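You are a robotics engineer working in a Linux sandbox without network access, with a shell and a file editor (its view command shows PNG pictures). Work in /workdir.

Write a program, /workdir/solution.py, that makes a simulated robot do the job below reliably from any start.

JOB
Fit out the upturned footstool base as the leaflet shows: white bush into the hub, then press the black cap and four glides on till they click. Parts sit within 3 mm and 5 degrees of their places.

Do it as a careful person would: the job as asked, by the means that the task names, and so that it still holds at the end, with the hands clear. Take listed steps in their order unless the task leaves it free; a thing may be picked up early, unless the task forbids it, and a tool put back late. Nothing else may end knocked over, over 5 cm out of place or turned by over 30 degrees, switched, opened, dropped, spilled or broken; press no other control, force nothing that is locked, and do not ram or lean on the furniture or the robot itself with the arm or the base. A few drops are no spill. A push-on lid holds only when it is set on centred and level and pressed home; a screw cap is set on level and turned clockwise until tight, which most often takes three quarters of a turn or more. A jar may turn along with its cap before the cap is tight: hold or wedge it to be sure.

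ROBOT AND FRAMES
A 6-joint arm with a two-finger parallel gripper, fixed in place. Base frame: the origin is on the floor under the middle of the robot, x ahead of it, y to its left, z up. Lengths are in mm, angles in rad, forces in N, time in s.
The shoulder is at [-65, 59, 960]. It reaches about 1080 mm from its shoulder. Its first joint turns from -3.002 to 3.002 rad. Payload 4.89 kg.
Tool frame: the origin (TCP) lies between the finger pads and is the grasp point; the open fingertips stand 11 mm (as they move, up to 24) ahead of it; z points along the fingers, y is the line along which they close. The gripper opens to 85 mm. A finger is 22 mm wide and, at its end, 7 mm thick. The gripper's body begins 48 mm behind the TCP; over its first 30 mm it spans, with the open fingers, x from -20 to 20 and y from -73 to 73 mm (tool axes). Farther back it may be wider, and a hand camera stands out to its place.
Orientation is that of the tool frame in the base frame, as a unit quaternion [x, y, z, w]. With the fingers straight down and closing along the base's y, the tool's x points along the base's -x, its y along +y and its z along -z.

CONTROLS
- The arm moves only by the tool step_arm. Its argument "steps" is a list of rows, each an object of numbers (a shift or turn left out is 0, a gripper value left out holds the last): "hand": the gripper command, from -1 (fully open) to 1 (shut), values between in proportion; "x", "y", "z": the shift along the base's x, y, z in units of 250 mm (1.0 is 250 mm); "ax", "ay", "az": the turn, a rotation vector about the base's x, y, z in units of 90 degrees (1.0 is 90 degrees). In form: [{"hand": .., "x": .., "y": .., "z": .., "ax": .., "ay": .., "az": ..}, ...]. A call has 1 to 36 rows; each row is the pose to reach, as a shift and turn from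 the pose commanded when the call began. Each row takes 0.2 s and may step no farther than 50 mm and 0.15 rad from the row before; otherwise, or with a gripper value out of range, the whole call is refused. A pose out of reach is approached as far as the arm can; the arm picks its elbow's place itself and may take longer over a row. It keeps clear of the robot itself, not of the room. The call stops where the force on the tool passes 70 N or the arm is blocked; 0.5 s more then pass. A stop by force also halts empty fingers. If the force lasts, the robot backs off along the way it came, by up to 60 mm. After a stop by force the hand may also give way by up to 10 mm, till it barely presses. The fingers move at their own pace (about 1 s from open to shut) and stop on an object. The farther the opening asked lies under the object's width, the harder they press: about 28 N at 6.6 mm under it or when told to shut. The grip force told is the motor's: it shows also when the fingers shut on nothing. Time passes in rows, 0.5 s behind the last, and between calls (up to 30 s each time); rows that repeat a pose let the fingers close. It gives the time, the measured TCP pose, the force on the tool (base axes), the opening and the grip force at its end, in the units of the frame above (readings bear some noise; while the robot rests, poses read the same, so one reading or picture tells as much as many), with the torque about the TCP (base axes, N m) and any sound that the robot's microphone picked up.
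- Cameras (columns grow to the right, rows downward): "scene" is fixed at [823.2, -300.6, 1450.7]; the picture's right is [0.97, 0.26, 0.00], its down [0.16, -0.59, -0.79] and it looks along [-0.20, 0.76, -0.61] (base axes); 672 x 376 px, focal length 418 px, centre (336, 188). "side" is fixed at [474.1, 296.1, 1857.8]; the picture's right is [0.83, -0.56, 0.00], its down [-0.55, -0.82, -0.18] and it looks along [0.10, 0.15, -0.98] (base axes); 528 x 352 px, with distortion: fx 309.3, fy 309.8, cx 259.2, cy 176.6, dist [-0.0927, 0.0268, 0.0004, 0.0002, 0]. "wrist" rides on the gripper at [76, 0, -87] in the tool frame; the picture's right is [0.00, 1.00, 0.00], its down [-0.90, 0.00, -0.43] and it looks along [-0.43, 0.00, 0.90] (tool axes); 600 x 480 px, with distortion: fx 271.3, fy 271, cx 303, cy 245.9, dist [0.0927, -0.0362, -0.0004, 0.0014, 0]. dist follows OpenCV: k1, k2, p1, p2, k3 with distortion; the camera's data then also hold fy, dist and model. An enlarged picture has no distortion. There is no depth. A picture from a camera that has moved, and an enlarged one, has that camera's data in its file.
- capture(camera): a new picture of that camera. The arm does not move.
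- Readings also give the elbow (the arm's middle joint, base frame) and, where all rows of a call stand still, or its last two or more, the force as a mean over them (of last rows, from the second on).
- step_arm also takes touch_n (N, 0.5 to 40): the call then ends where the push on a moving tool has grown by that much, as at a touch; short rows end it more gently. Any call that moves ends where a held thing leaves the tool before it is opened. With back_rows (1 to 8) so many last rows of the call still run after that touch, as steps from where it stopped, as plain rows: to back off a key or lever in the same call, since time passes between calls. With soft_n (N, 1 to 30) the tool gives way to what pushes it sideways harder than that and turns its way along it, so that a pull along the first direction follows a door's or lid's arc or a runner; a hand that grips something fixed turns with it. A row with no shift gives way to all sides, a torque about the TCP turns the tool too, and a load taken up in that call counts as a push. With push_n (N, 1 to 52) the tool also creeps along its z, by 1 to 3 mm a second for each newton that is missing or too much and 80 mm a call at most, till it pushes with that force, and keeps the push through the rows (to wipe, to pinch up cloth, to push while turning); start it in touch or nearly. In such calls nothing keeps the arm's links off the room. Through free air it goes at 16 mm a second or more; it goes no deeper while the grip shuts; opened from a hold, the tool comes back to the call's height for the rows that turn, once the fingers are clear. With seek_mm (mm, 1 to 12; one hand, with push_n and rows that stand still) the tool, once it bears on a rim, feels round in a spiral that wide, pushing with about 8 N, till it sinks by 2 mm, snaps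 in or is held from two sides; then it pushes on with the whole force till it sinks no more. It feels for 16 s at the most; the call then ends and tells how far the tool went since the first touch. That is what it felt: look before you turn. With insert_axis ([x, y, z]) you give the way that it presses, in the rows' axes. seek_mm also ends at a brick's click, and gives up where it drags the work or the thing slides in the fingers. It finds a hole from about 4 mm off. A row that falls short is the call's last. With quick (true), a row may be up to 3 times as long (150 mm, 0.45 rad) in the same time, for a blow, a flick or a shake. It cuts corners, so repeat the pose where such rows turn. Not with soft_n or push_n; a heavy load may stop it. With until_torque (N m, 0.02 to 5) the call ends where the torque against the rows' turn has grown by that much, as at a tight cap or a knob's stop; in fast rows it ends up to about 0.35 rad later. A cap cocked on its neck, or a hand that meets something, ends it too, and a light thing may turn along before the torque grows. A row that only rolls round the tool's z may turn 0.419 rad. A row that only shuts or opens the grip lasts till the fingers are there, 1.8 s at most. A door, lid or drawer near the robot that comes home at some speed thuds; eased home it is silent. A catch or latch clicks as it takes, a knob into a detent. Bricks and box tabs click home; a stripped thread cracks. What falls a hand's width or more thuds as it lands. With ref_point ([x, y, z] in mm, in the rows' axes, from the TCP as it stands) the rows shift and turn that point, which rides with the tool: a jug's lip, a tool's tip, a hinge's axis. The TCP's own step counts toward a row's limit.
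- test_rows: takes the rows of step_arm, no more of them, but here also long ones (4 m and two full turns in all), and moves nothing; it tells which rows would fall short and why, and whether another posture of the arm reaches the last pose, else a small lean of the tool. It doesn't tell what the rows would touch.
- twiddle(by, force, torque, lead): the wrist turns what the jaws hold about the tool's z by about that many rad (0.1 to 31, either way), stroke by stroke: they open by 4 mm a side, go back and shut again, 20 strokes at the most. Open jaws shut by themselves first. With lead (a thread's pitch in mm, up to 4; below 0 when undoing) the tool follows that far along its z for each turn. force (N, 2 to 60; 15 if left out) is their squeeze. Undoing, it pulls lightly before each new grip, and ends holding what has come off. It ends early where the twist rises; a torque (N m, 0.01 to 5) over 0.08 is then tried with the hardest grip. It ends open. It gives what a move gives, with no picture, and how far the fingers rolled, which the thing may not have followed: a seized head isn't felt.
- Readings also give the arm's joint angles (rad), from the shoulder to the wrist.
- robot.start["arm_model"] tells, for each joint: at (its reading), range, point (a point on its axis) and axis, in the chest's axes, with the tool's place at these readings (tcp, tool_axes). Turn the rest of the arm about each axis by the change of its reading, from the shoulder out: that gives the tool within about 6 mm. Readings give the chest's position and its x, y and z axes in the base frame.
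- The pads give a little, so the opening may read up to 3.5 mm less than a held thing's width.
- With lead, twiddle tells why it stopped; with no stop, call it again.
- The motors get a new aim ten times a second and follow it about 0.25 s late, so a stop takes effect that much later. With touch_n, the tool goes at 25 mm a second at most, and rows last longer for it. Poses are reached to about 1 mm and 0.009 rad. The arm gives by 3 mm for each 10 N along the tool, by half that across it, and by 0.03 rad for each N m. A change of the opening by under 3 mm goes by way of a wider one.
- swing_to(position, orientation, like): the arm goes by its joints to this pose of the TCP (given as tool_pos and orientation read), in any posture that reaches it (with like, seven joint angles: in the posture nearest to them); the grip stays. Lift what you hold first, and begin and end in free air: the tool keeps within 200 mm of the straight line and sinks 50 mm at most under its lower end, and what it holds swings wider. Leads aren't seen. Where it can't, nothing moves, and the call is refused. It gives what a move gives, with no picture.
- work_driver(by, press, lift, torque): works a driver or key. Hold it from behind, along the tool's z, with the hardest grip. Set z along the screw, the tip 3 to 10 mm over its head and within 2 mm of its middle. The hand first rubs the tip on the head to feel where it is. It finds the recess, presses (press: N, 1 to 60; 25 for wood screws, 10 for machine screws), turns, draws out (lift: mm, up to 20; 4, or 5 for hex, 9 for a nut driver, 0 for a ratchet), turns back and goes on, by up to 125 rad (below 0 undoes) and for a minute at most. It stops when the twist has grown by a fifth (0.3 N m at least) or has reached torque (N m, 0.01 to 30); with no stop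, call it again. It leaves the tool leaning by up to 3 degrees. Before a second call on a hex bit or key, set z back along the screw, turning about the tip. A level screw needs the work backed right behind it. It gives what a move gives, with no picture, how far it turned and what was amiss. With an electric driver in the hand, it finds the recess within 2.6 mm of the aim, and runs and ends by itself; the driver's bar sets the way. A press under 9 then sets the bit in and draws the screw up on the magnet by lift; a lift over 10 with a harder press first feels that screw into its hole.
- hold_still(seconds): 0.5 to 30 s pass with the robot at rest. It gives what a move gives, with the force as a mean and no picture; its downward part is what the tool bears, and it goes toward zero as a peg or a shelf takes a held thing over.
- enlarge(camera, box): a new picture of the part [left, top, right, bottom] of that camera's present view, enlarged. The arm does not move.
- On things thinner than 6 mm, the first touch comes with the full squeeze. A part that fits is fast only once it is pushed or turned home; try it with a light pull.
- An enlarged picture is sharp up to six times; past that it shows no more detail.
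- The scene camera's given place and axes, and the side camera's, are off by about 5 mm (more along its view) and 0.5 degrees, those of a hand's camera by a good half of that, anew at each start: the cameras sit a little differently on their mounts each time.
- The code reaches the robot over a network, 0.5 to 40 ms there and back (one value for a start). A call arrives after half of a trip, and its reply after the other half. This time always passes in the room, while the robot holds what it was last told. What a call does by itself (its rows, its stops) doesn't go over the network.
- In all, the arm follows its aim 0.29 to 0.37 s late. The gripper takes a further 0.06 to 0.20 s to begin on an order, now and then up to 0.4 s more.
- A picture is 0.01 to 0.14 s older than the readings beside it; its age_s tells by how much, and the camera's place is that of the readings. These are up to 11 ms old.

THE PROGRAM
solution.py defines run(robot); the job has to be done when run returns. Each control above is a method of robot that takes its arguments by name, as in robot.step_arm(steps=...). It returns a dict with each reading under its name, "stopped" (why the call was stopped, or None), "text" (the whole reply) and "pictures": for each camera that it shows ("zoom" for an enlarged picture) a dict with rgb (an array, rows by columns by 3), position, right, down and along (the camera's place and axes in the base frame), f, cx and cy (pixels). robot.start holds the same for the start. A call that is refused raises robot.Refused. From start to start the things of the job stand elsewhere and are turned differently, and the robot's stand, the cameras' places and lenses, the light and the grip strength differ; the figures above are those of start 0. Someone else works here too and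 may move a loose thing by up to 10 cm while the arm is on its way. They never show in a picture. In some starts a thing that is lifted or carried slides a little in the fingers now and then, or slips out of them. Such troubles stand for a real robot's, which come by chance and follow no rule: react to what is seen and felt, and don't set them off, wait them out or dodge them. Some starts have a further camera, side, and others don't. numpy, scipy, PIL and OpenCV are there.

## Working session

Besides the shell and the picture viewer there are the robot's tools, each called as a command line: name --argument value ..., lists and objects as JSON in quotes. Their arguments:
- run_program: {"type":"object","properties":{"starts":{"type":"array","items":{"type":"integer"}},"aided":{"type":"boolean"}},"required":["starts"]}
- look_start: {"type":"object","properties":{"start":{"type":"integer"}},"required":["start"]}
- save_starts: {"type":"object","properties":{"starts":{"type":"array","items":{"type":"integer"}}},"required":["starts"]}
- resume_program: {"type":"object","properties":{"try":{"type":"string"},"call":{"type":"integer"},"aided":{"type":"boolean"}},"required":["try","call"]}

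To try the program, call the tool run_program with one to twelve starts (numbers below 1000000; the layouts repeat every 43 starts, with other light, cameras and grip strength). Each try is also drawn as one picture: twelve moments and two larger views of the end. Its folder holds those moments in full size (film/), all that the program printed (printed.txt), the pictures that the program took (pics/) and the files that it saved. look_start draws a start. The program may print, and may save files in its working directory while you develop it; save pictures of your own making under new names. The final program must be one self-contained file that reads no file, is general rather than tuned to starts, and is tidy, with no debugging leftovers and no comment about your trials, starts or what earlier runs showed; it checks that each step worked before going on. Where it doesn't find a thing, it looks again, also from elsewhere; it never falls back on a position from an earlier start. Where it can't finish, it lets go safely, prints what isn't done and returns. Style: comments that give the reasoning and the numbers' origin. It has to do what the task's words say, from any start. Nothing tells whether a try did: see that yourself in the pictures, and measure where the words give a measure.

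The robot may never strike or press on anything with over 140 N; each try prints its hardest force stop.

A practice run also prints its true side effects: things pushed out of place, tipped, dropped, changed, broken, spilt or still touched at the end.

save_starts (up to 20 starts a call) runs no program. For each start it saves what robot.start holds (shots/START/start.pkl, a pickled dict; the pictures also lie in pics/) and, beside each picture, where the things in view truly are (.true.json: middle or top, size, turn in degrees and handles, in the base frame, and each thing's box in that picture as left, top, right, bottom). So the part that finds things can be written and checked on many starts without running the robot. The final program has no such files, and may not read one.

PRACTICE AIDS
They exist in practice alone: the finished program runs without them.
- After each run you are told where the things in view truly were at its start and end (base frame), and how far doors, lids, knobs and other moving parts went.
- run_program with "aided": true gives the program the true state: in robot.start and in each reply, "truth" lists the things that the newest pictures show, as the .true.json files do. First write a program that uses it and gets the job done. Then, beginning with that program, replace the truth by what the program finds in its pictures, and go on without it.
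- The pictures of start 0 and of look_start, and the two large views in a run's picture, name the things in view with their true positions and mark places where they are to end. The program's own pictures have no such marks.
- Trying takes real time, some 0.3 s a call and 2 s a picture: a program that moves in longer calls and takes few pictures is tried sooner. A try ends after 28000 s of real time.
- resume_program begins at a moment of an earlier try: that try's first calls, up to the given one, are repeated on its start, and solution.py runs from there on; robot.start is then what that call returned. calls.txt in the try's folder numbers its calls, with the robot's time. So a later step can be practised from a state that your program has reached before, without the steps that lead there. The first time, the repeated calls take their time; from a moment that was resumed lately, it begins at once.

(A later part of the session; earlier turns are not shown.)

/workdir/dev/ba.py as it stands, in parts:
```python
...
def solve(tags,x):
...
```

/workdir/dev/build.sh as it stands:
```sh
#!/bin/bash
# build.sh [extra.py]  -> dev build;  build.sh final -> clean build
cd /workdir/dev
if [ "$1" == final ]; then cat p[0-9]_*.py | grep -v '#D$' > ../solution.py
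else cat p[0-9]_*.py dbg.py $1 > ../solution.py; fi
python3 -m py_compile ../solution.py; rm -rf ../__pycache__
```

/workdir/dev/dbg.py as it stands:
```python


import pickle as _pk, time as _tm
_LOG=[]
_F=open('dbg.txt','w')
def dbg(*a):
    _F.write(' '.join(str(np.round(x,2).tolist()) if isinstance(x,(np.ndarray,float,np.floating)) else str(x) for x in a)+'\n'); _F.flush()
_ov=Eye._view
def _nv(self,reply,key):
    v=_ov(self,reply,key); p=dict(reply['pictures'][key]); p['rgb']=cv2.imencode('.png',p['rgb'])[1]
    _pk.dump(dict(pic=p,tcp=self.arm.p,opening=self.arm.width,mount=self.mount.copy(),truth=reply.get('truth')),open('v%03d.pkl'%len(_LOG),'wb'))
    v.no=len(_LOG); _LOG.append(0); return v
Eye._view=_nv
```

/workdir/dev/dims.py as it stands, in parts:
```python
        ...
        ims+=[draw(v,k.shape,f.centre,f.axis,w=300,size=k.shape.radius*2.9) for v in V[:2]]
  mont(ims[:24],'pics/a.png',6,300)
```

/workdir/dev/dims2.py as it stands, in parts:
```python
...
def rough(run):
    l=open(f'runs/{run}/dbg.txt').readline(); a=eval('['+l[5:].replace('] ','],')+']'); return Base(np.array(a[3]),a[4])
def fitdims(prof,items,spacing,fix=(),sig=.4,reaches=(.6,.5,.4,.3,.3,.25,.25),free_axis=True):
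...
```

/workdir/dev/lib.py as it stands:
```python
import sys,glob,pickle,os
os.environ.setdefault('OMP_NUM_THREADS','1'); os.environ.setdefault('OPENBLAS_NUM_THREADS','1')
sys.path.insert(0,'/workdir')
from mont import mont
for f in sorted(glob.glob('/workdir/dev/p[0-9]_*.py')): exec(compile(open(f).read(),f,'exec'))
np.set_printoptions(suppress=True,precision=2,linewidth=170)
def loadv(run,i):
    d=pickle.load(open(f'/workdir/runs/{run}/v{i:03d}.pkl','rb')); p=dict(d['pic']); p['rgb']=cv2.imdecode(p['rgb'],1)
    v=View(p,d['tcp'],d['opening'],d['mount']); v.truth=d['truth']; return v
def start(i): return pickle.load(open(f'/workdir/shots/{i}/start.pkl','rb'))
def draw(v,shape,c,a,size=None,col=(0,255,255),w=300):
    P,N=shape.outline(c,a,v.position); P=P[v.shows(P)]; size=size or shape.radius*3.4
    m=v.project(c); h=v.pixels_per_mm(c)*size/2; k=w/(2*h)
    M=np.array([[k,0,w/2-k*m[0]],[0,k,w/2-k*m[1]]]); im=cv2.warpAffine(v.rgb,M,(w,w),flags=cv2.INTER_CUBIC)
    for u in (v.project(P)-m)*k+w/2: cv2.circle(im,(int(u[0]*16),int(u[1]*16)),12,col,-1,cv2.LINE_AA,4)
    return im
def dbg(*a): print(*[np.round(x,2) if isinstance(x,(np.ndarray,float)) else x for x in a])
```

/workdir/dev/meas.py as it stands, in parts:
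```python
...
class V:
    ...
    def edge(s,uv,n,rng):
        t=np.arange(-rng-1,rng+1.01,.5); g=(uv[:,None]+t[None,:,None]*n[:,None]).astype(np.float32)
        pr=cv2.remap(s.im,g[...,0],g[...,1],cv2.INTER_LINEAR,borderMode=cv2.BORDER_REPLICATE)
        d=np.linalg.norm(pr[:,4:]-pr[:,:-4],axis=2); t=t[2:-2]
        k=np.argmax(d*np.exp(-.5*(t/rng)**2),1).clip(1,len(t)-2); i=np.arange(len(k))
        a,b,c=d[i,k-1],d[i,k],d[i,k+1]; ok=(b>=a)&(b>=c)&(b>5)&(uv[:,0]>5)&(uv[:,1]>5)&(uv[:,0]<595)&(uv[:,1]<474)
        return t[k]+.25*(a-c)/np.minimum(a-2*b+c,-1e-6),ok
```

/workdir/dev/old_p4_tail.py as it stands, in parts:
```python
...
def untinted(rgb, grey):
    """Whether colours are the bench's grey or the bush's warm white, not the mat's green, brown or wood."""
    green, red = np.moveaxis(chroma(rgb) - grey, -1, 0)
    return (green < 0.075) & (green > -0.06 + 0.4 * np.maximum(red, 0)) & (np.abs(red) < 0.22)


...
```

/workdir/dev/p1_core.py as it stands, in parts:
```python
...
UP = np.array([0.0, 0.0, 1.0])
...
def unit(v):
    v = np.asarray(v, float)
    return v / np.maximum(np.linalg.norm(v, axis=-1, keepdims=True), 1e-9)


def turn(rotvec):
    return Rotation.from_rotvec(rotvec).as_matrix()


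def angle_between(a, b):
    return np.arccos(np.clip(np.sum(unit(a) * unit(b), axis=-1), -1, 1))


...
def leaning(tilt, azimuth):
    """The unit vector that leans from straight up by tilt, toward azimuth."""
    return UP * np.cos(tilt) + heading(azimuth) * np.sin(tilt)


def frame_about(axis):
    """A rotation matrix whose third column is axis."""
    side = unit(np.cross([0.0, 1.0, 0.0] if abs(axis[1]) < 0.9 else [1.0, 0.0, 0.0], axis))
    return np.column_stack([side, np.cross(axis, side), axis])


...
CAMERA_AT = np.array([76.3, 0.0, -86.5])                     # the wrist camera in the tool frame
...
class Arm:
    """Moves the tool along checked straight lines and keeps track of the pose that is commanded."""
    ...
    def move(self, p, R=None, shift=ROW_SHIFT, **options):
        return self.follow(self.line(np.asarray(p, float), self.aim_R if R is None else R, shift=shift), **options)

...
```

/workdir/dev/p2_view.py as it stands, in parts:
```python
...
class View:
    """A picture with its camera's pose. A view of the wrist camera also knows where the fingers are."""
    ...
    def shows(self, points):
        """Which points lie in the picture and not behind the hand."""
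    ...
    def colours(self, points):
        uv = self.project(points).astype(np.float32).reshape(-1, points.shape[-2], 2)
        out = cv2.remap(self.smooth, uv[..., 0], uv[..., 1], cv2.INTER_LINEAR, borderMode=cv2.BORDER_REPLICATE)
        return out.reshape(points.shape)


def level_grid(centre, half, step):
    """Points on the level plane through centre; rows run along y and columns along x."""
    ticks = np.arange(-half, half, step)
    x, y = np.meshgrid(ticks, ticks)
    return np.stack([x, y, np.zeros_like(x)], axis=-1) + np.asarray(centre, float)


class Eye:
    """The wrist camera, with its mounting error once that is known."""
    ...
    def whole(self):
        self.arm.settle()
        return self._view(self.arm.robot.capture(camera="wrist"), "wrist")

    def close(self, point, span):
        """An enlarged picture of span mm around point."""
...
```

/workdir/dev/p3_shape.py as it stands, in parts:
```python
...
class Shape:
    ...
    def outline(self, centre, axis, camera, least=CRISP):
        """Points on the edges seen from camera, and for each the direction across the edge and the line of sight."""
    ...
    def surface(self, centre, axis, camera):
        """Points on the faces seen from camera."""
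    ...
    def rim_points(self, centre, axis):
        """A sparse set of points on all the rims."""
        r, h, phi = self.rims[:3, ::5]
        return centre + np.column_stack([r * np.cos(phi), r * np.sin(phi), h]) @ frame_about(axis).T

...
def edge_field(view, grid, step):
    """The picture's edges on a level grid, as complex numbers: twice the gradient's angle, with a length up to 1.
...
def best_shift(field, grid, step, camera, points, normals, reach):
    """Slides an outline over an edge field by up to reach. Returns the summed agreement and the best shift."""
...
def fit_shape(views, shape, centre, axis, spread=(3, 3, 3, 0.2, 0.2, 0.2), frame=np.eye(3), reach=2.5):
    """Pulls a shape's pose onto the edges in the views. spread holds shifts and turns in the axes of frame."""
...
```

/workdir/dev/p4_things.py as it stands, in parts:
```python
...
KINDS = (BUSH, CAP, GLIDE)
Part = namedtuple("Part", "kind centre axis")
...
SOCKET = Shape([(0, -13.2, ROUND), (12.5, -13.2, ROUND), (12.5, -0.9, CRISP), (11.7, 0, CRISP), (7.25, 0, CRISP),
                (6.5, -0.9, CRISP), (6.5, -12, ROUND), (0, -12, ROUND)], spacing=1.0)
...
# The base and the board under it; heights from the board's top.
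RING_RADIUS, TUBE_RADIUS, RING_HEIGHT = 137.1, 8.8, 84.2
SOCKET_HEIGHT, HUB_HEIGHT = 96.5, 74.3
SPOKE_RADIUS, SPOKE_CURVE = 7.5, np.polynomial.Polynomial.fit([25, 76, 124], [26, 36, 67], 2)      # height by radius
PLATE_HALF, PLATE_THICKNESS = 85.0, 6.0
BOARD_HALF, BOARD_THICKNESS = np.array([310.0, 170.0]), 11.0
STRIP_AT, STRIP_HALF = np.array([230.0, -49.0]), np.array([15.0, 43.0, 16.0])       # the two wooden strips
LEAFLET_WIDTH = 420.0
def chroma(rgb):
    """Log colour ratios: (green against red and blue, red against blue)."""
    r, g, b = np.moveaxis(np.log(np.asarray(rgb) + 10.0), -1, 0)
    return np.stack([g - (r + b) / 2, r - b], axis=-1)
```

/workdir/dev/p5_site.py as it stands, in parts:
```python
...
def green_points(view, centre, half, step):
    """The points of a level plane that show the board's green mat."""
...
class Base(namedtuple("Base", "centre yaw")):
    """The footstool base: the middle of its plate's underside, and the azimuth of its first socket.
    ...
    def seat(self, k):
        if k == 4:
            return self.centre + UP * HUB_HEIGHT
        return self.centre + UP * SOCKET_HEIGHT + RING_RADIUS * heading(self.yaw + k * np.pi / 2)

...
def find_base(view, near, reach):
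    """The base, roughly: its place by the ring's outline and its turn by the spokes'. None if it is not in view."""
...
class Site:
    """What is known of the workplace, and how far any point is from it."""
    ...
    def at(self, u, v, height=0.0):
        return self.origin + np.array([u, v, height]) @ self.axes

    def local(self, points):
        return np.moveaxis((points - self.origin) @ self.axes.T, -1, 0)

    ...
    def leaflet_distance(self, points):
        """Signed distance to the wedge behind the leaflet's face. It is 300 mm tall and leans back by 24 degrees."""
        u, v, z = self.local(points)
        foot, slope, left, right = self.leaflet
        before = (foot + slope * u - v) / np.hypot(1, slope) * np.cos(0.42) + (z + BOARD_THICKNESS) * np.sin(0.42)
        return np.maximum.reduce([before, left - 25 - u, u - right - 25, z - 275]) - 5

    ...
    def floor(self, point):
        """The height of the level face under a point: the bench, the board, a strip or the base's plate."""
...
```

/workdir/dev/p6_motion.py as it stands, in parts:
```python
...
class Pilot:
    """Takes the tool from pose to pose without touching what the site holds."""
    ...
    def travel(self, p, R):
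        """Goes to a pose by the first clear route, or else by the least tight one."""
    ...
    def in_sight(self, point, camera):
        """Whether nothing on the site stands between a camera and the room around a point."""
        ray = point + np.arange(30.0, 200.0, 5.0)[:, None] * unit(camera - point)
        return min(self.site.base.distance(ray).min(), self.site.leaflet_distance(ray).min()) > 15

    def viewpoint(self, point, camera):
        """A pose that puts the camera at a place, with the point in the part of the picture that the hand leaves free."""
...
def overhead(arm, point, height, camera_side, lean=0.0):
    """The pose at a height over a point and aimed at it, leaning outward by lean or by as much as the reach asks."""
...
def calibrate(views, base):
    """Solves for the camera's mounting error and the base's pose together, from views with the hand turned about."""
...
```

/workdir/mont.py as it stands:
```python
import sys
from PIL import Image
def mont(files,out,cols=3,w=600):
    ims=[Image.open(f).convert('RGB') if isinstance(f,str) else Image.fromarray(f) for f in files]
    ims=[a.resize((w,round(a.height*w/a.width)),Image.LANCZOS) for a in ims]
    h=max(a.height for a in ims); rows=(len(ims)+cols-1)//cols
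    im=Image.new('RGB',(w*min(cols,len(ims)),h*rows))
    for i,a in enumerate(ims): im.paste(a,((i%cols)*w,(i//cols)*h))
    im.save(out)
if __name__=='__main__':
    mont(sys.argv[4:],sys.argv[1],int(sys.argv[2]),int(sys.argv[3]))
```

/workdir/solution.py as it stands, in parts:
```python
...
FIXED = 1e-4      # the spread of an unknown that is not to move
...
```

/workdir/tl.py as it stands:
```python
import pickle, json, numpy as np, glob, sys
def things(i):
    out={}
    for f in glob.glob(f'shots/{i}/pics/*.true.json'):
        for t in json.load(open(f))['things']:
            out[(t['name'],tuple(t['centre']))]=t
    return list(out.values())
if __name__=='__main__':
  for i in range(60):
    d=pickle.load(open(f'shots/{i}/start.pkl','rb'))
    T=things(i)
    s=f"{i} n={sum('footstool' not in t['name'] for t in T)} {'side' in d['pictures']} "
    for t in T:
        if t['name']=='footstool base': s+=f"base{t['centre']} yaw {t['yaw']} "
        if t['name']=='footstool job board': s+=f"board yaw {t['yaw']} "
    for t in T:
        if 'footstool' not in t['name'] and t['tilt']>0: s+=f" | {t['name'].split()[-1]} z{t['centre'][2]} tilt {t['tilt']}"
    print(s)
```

```bash
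cd /workdir/dev; python3 - <<'E'
s=open('p4_things.py').read()
s=s.replace("137.1, 8.8, 84.2","137.1, 9.0, 83.6").replace("7.5, np.polynomial.Polynomial.fit([25, 76, 124], [26, 36, 67], 2) ","8.0, np.polynomial.Polynomial.fit([25, 75, 125], [26, 35, 67], 2) ").replace("85.0, 6.0","85.0, 5.0").replace("[230.0, -49.0]","[230.0, -50.0]")
open('p4_things.py','w').write(s)
E
cat > p7_find.py <<'E'


# --------------------------------------------------------------------------------------------------- finding the parts

def likely_axes(kind):
    """The axes of a part that stands, lies upside down or on its side, or is tipped over an edge."""
    axes = [UP, -UP]
    for tilt in np.radians((*kind.side_tilts, 28, 125, 152)):
        count = int(24 * np.sin(tilt))
        axes += [leaning(tilt, azimuth) for azimuth in np.arange(count) * 2 * np.pi / count]
    return np.array(axes)


def scan(view, shape, axes, near, reach, count):
    """Slides the outline for each axis around a point. Returns the best few poses (centre, axis) that differ."""
    step = 0.7
    grid = level_grid(near, shape.radius * 2 + reach + 2, step)
    field = edge_field(view, grid, step)
    scored = []
    for axis in axes:
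        points, normals = shape.outline(near, axis, view.position, SHADED)
        agreement, shift = best_shift(field, grid, step, view.position, points, normals, reach)
        if agreement > 0.22 * len(points):
            scored.append((agreement - 0.2 * len(points), near + shift, axis))
    chosen = []
    for _, centre, axis in sorted(scored, key=lambda entry: -entry[0]):
        if len(chosen) < count and all(angle_between(axis, other) > 0.35 for _, other in chosen):
            chosen.append((centre, axis))
    return chosen


def untinted(rgb, grey):
    """Whether colours are the bench's grey or the bush's warm white, not the mat's green, brown or wood."""
    green, red = np.moveaxis(chroma(rgb) - grey, -1, 0)
    return (green < 0.08) & (green > -0.07 + 0.4 * np.maximum(red, 0)) & (np.abs(red) < 0.25)


def round_spots(view, centre, half, grey):
    """The points of a level square that have an untinted patch with edges all around it, the roundest first."""
    grid = level_grid(centre, half + 24, 1.0)
    field = edge_field(view, grid, 1.0)
    # Whichever way a part lies, most of its outline runs round its centre, 9 to 21 mm out. A straight edge
    # touches such a ring on one side only, so the four sides are scored apart and the best one is left out.
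    offset = level_grid(np.zeros(3), 24, 1.0)[1:, 1:]
    distance, bearing = np.linalg.norm(offset, axis=-1), np.arctan2(offset[..., 1], offset[..., 0])
    roundness = np.zeros(field.shape)
    for radius in (11.5, 15.5, 19.0):
        sides = []
        for side in np.arange(4) * np.pi / 2:
            arc = np.exp(-0.5 * ((distance - radius) / 2.0) ** 2) * (np.cos(bearing - side) > np.sqrt(0.5))
            sides.append(cv2.filter2D(field.real, -1, arc * np.cos(2 * bearing) / arc.sum())
                         + cv2.filter2D(field.imag, -1, arc * np.sin(2 * bearing) / arc.sum()))
        roundness = np.maximum(roundness, np.sort(sides, axis=0)[:3].mean(axis=0))
    roundness *= ndimage.uniform_filter(untinted(view.colours(grid), grey).astype(float), 25) > 0.3
    peaks = (roundness == ndimage.maximum_filter(roundness, 25)) & (roundness > 0.07)
    peaks &= np.abs(grid - centre).max(axis=-1) <= half
    dbg('spots', view.no, *[(np.round(g[:2]).tolist(), round(float(r), 2)) for g, r in zip(grid[peaks], roundness[peaks])])  #D
    return grid[peaks][np.argsort(-roundness[peaks])]


def guesses(view, near, grey, kinds=KINDS):
    """The poses in which a part would explain one view of a spot, the best first: (fit, kind)."""
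    found = []
    for kind in kinds:
        for centre, axis in scan(view, kind.shape, likely_axes(kind), near, 13, 5):
            faces = kind.shape.surface(centre, axis, view.position)
            faces = faces[view.shows(faces)]
            if len(faces) > 8 and untinted(view.colours(faces), grey).mean() > 0.5:
                frame = frame_about(unit(centre - view.position))
                found.append((fit_shape([view], kind.shape, centre, axis, (3, 3, 3, 0.2, 0.2, 0.2), frame), kind))
    return sorted(found, key=lambda entry: -entry[0].merit)


def crossing(views, points):
    """The point nearest to the lines of sight from the views through their points."""
    across = [np.eye(3) - np.outer(*[unit(point - view.position)] * 2) for view, point in zip(views, points)]
    return np.linalg.solve(sum(across), sum(a @ point for a, point in zip(across, points)))


def recognise(views, guessed):
    """The part that explains two views best, from the guesses for each: (fit, kind), or None."""
    found = []
    for kind in KINDS:
        own = [[fit for fit, other in entries if other is kind][:3] for entries in guessed]
        if all(own):
            centre = crossing(views, [fits[0].centre for fits in own])
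            for axis in [fit.axis for fits in own for fit in fits]:
                found.append((fit_shape(views, kind.shape, centre, axis, reach=3.5), kind))
    return max(found, key=lambda entry: entry[0].merit, default=None)


class Scout:
    """Looks for the loose parts with the wrist camera and enters them in the site."""

    def __init__(self, eye, pilot):
        self.eye, self.pilot, self.site = eye, pilot, pilot.site

    def missing(self):
        known = [part.kind for part in self.site.loose + self.site.fitted]
        return [kind for kind in KINDS if sum(other is kind for other in known) < kind.count]

    def _look(self, point, cameras, span):
        """A picture of a point from the first of the camera places that has it in sight and can be reached."""
        for camera in cameras:
            pose = self.pilot.viewpoint(point, camera)
            if pose is not None:
                self.pilot.travel(*pose)
                return self.eye.close(point, span)
        return None

    def inspect(self, near, kinds=KINDS):
        """The part at a spot, measured in two close pictures from different sides. None if there is none."""
        places = [near + 240 * leaning(tilt, azimuth) for tilt in (0.55, 0.25) for azimuth in np.arange(10) * np.pi / 5]
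        places = [place for place in places if self.pilot.in_sight(near, place)]
        camera = self.pilot.arm.p + self.pilot.arm.R @ CAMERA_AT
        first = self._look(near, sorted(places, key=lambda place: np.linalg.norm(place - camera)), 90)
        guessed = [guesses(first, near, self.site.grey, kinds) if first else []]
        dbg(' insp', near, first and first.no, *[(k.name[-5:], round(f.share, 2), int(f.merit), int(np.degrees(angle_between(f.axis, UP)))) for f, k in guessed[0][:3]])  #D
        if not any(fit.share > 0.45 for fit, _ in guessed[0]):
            return None
        near = guessed[0][0][0].centre
        apart = angle_between(np.array(places) - near, first.position - near)
        second = self._look(near, [places[k] for k in np.argsort(np.abs(apart - 0.9)) if apart[k] > 0.3], 90)
        if second is None:
            return None
        guessed.append(guesses(second, near, self.site.grey, kinds))
        fit, kind = recognise([first, second], guessed) or (None, None)
        dbg('   both', *([] if fit is None else (kind.name, fit.centre, np.degrees(angle_between(fit.axis, UP)), fit.share, fit.merit, self.site.floor(fit.centre))))  #D
        if fit is None or fit.share < 0.55 or not 0 < fit.centre[2] - self.site.bench < 65:
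            return None
        # A part that is so nearly upright or upside down rests on its flat face.
        return Part(kind, fit.centre, UP * np.sign(fit.axis[2]) if abs(fit.axis[2]) > np.cos(0.1) else fit.axis)

    def _is_new(self, point, distance):
        return all(np.linalg.norm(point - part.centre) > distance for part in self.site.loose)

    def search(self, near):
        """Goes over the bench tile by tile, from near outward and then again from other sides, till none is missing."""
        site = self.site
        tiles = [site.at(u, v, 8) for u in (-540, -360, -180, 0, 180, 360, 540) for v in (-100, 90, 280)]
        # The parts were laid out on and beside the board; farther tiles come last.
        tiles.sort(key=lambda tile: np.linalg.norm(tile - near) + 1000 * (abs(site.local(tile)[0]) > 400 or site.local(tile)[1] > 200))
        for slant in ((0, -0.1), (0, -0.55), (0.5, -0.2), (-0.5, -0.2)):
            empty = []
            for tile in tiles:
                if not self.missing():
                    return
                inward = unit((self.pilot.arm.root - tile) * [1, 1, 0])
                cameras = [tile + 360 * unit(np.array([*slant, 1]) @ site.axes + k * inward) for k in (0, 0.25, 0.5, 0.8)]
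                view = self._look(tile, cameras, 290)
                for spot in round_spots(view, tile, 125, site.grey) if view else ():
                    clear = site.leaflet_distance(spot) > 0 and -215 < site.local(spot)[1] and abs(site.local(spot)[0]) < 590
                    if not (clear and self._is_new(spot, 20)) or any(np.linalg.norm(spot - e) < 10 for e in empty):
                        continue
                    part = self.inspect(spot)
                    if part is not None and self._is_new(part.centre, 12):
                        site.loose.append(part)
                    else:
                        empty.append(spot)
E
cat > collect.py <<'E'

def run(robot):
    arm=Arm(robot); eye=Eye(arm)
    c=green_points(View(robot.start['pictures']['scene']),UP*750,1300,5.).mean(0); out=unit((c-arm.root)*[1,1,0])
    arm.move(*overhead(arm,c,440,-out)); v=eye.whole()
    site=Site(v,c,arm.root); site.base=find_base(v,site.origin,110); pilot=Pilot(arm,site)
    dbg('site',site.origin,site.axes[0],np.array(site.leaflet),site.base.centre,site.base.yaw)
    T=robot.capture(camera='wrist')['truth']+robot.start['truth']
    C=[]
    for az,h,lean in ((0,260,0),(1.9,110,0),(-1.9,110,0),(0,150,0.45)):
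        pilot.travel(*overhead(arm,site.base.seat(4),h,turn(UP*az)@-out,lean))
        w=eye.whole()
        for k in range(5):
            if w.shows(SOCKET.rim_points(site.base.seat(k),UP)).all(): C.append(eye.close(site.base.seat(k),90))
    eye.mount,site.base=calibrate(C,site.base)
    pilot.travel(*overhead(arm,site.base.centre,440,-site.axes[1])); v=eye.whole(); base=site.base
    site=Site(v,base.centre,arm.root); site.base=base; pilot.site=site
    dbg('site',site.origin,site.axes[0],np.array(site.leaflet),site.base.centre,site.base.yaw)
    _pk.dump(dict(site.__dict__,base=tuple(base)),open('site.pkl','wb'))
    T+=robot.capture(camera='wrist')['truth']
    sc=Scout(eye,pilot); sc.search(site.at(-300,-50))
    for p in site.loose:
        t=min(T,key=lambda t:np.linalg.norm(p.centre-t['centre']))
        dbg('found',p.kind.name,t['name'][-5:],p.centre-t['centre'],np.degrees(angle_between(p.axis,UP)),t['tilt'])
E
./build.sh collect.py
```

```text
(no output)
```

run_program --starts '[6,37,42]' --aided true

```text
start 6: the program ran to its end; ended at 1246 s after 825 calls; force stops 0; side effects: none; picture: runs/011_start6/film.png
truly, at the start (base frame, mm): white hub bush middle [578.0, 745.0, 763.0], turned 89.0 degrees; black post cap middle [915.0, 460.0, 758.0], turned 128.0 degrees; grey foot glide middle [352.0, 595.0, 762.0], turned 47.0 degrees; grey foot glide middle [518.0, 790.0, 750.0], turned 42.0 degrees; grey foot glide middle [727.0, 199.0, 762.0], turned -112.0 degrees; grey foot glide middle [829.0, 278.0, 762.0], turned -121.0 degrees; footstool base middle [665.0, 481.0, 799.0], turned -45.0 degrees
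truly, at the end (base frame, mm): white hub bush middle [578.0, 745.0, 763.0], turned 89.0 degrees; black post cap middle [915.0, 460.0, 758.0], turned 128.0 degrees; grey foot glide middle [352.0, 595.0, 762.0], turned 47.0 degrees; grey foot glide middle [518.0, 790.0, 750.0], turned 42.0 degrees; grey foot glide middle [727.0, 199.0, 762.0], turned -112.0 degrees; grey foot glide middle [829.0, 278.0, 762.0], turned -121.0 degrees; footstool base middle [665.0, 481.0, 799.0], turned -45.0 degrees; footstool job board middle [665.0, 481.0, 753.0], turned -45.0 degrees

start 37: the program ran to its end; ended at 494 s after 342 calls; force stops 0; side effects: none; picture: runs/011_start37/film.png
truly, at the start (base frame, mm): white hub bush middle [459.0, 599.0, 763.0], turned 18.0 degrees; black post cap middle [872.0, 239.0, 754.0], turned -123.0 degrees; grey foot glide middle [558.0, 681.0, 762.0], turned -52.0 degrees; grey foot glide middle [479.0, 817.0, 751.0], turned 161.0 degrees; grey foot glide middle [905.0, 298.0, 762.0], turned -50.0 degrees; grey foot glide middle [776.0, 230.0, 762.0], turned -158.0 degrees; footstool base middle [700.0, 516.0, 799.0], turned -45.0 degrees; footstool job board middle [700.0, 516.0, 753.0], turned -45.0 degrees
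truly, at the end (base frame, mm): white hub bush middle [459.0, 599.0, 763.0], turned 18.0 degrees; black post cap middle [872.0, 239.0, 754.0], turned -123.0 degrees; grey foot glide middle [558.0, 681.0, 762.0], turned -52.0 degrees; grey foot glide middle [479.0, 817.0, 751.0], turned 161.0 degrees; grey foot glide middle [905.0, 298.0, 762.0], turned -50.0 degrees; grey foot glide middle [776.0, 230.0, 762.0], turned -158.0 degrees; footstool base middle [700.0, 516.0, 799.0], turned -45.0 degrees; footstool job board middle [700.0, 516.0, 753.0], turned -45.0 degrees

start 42: the program ran to its end; ended at 513 s after 328 calls; force stops 0; side effects: none; picture: runs/011_start42/film.png
truly, at the start (base frame, mm): white hub bush middle [670.0, 439.0, 763.0], turned -121.0 degrees; black post cap middle [554.0, -101.0, 753.0], turned -102.0 degrees; grey foot glide middle [491.0, 554.0, 752.0], turned 10.0 degrees; grey foot glide middle [548.0, 522.0, 762.0], turned -11.0 degrees; grey foot glide middle [662.0, 38.0, 762.0], turned 11.0 degrees; grey foot glide middle [411.0, -19.0, 762.0], turned -86.0 degrees; footstool base middle [560.0, 220.0, 799.0], turned -90.0 degrees; footstool job board middle [560.0, 220.0, 753.0], turned -90.0 degrees
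truly, at the end (base frame, mm): white hub bush middle [670.0, 439.0, 763.0], turned -121.0 degrees; black post cap middle [554.0, -101.0, 753.0], turned -102.0 degrees; grey foot glide middle [491.0, 554.0, 752.0], turned 10.0 degrees; grey foot glide middle [548.0, 522.0, 762.0], turned -11.0 degrees; grey foot glide middle [662.0, 38.0, 762.0], turned 11.0 degrees; grey foot glide middle [411.0, -19.0, 762.0], turned -86.0 degrees; footstool leaflet middle [855.0, 256.0, 873.0], turned -88.0 degrees; footstool base middle [560.0, 220.0, 799.0], turned -90.0 degrees; footstool job board middle [560.0, 220.0, 753.0], turned -90.0 degrees
```

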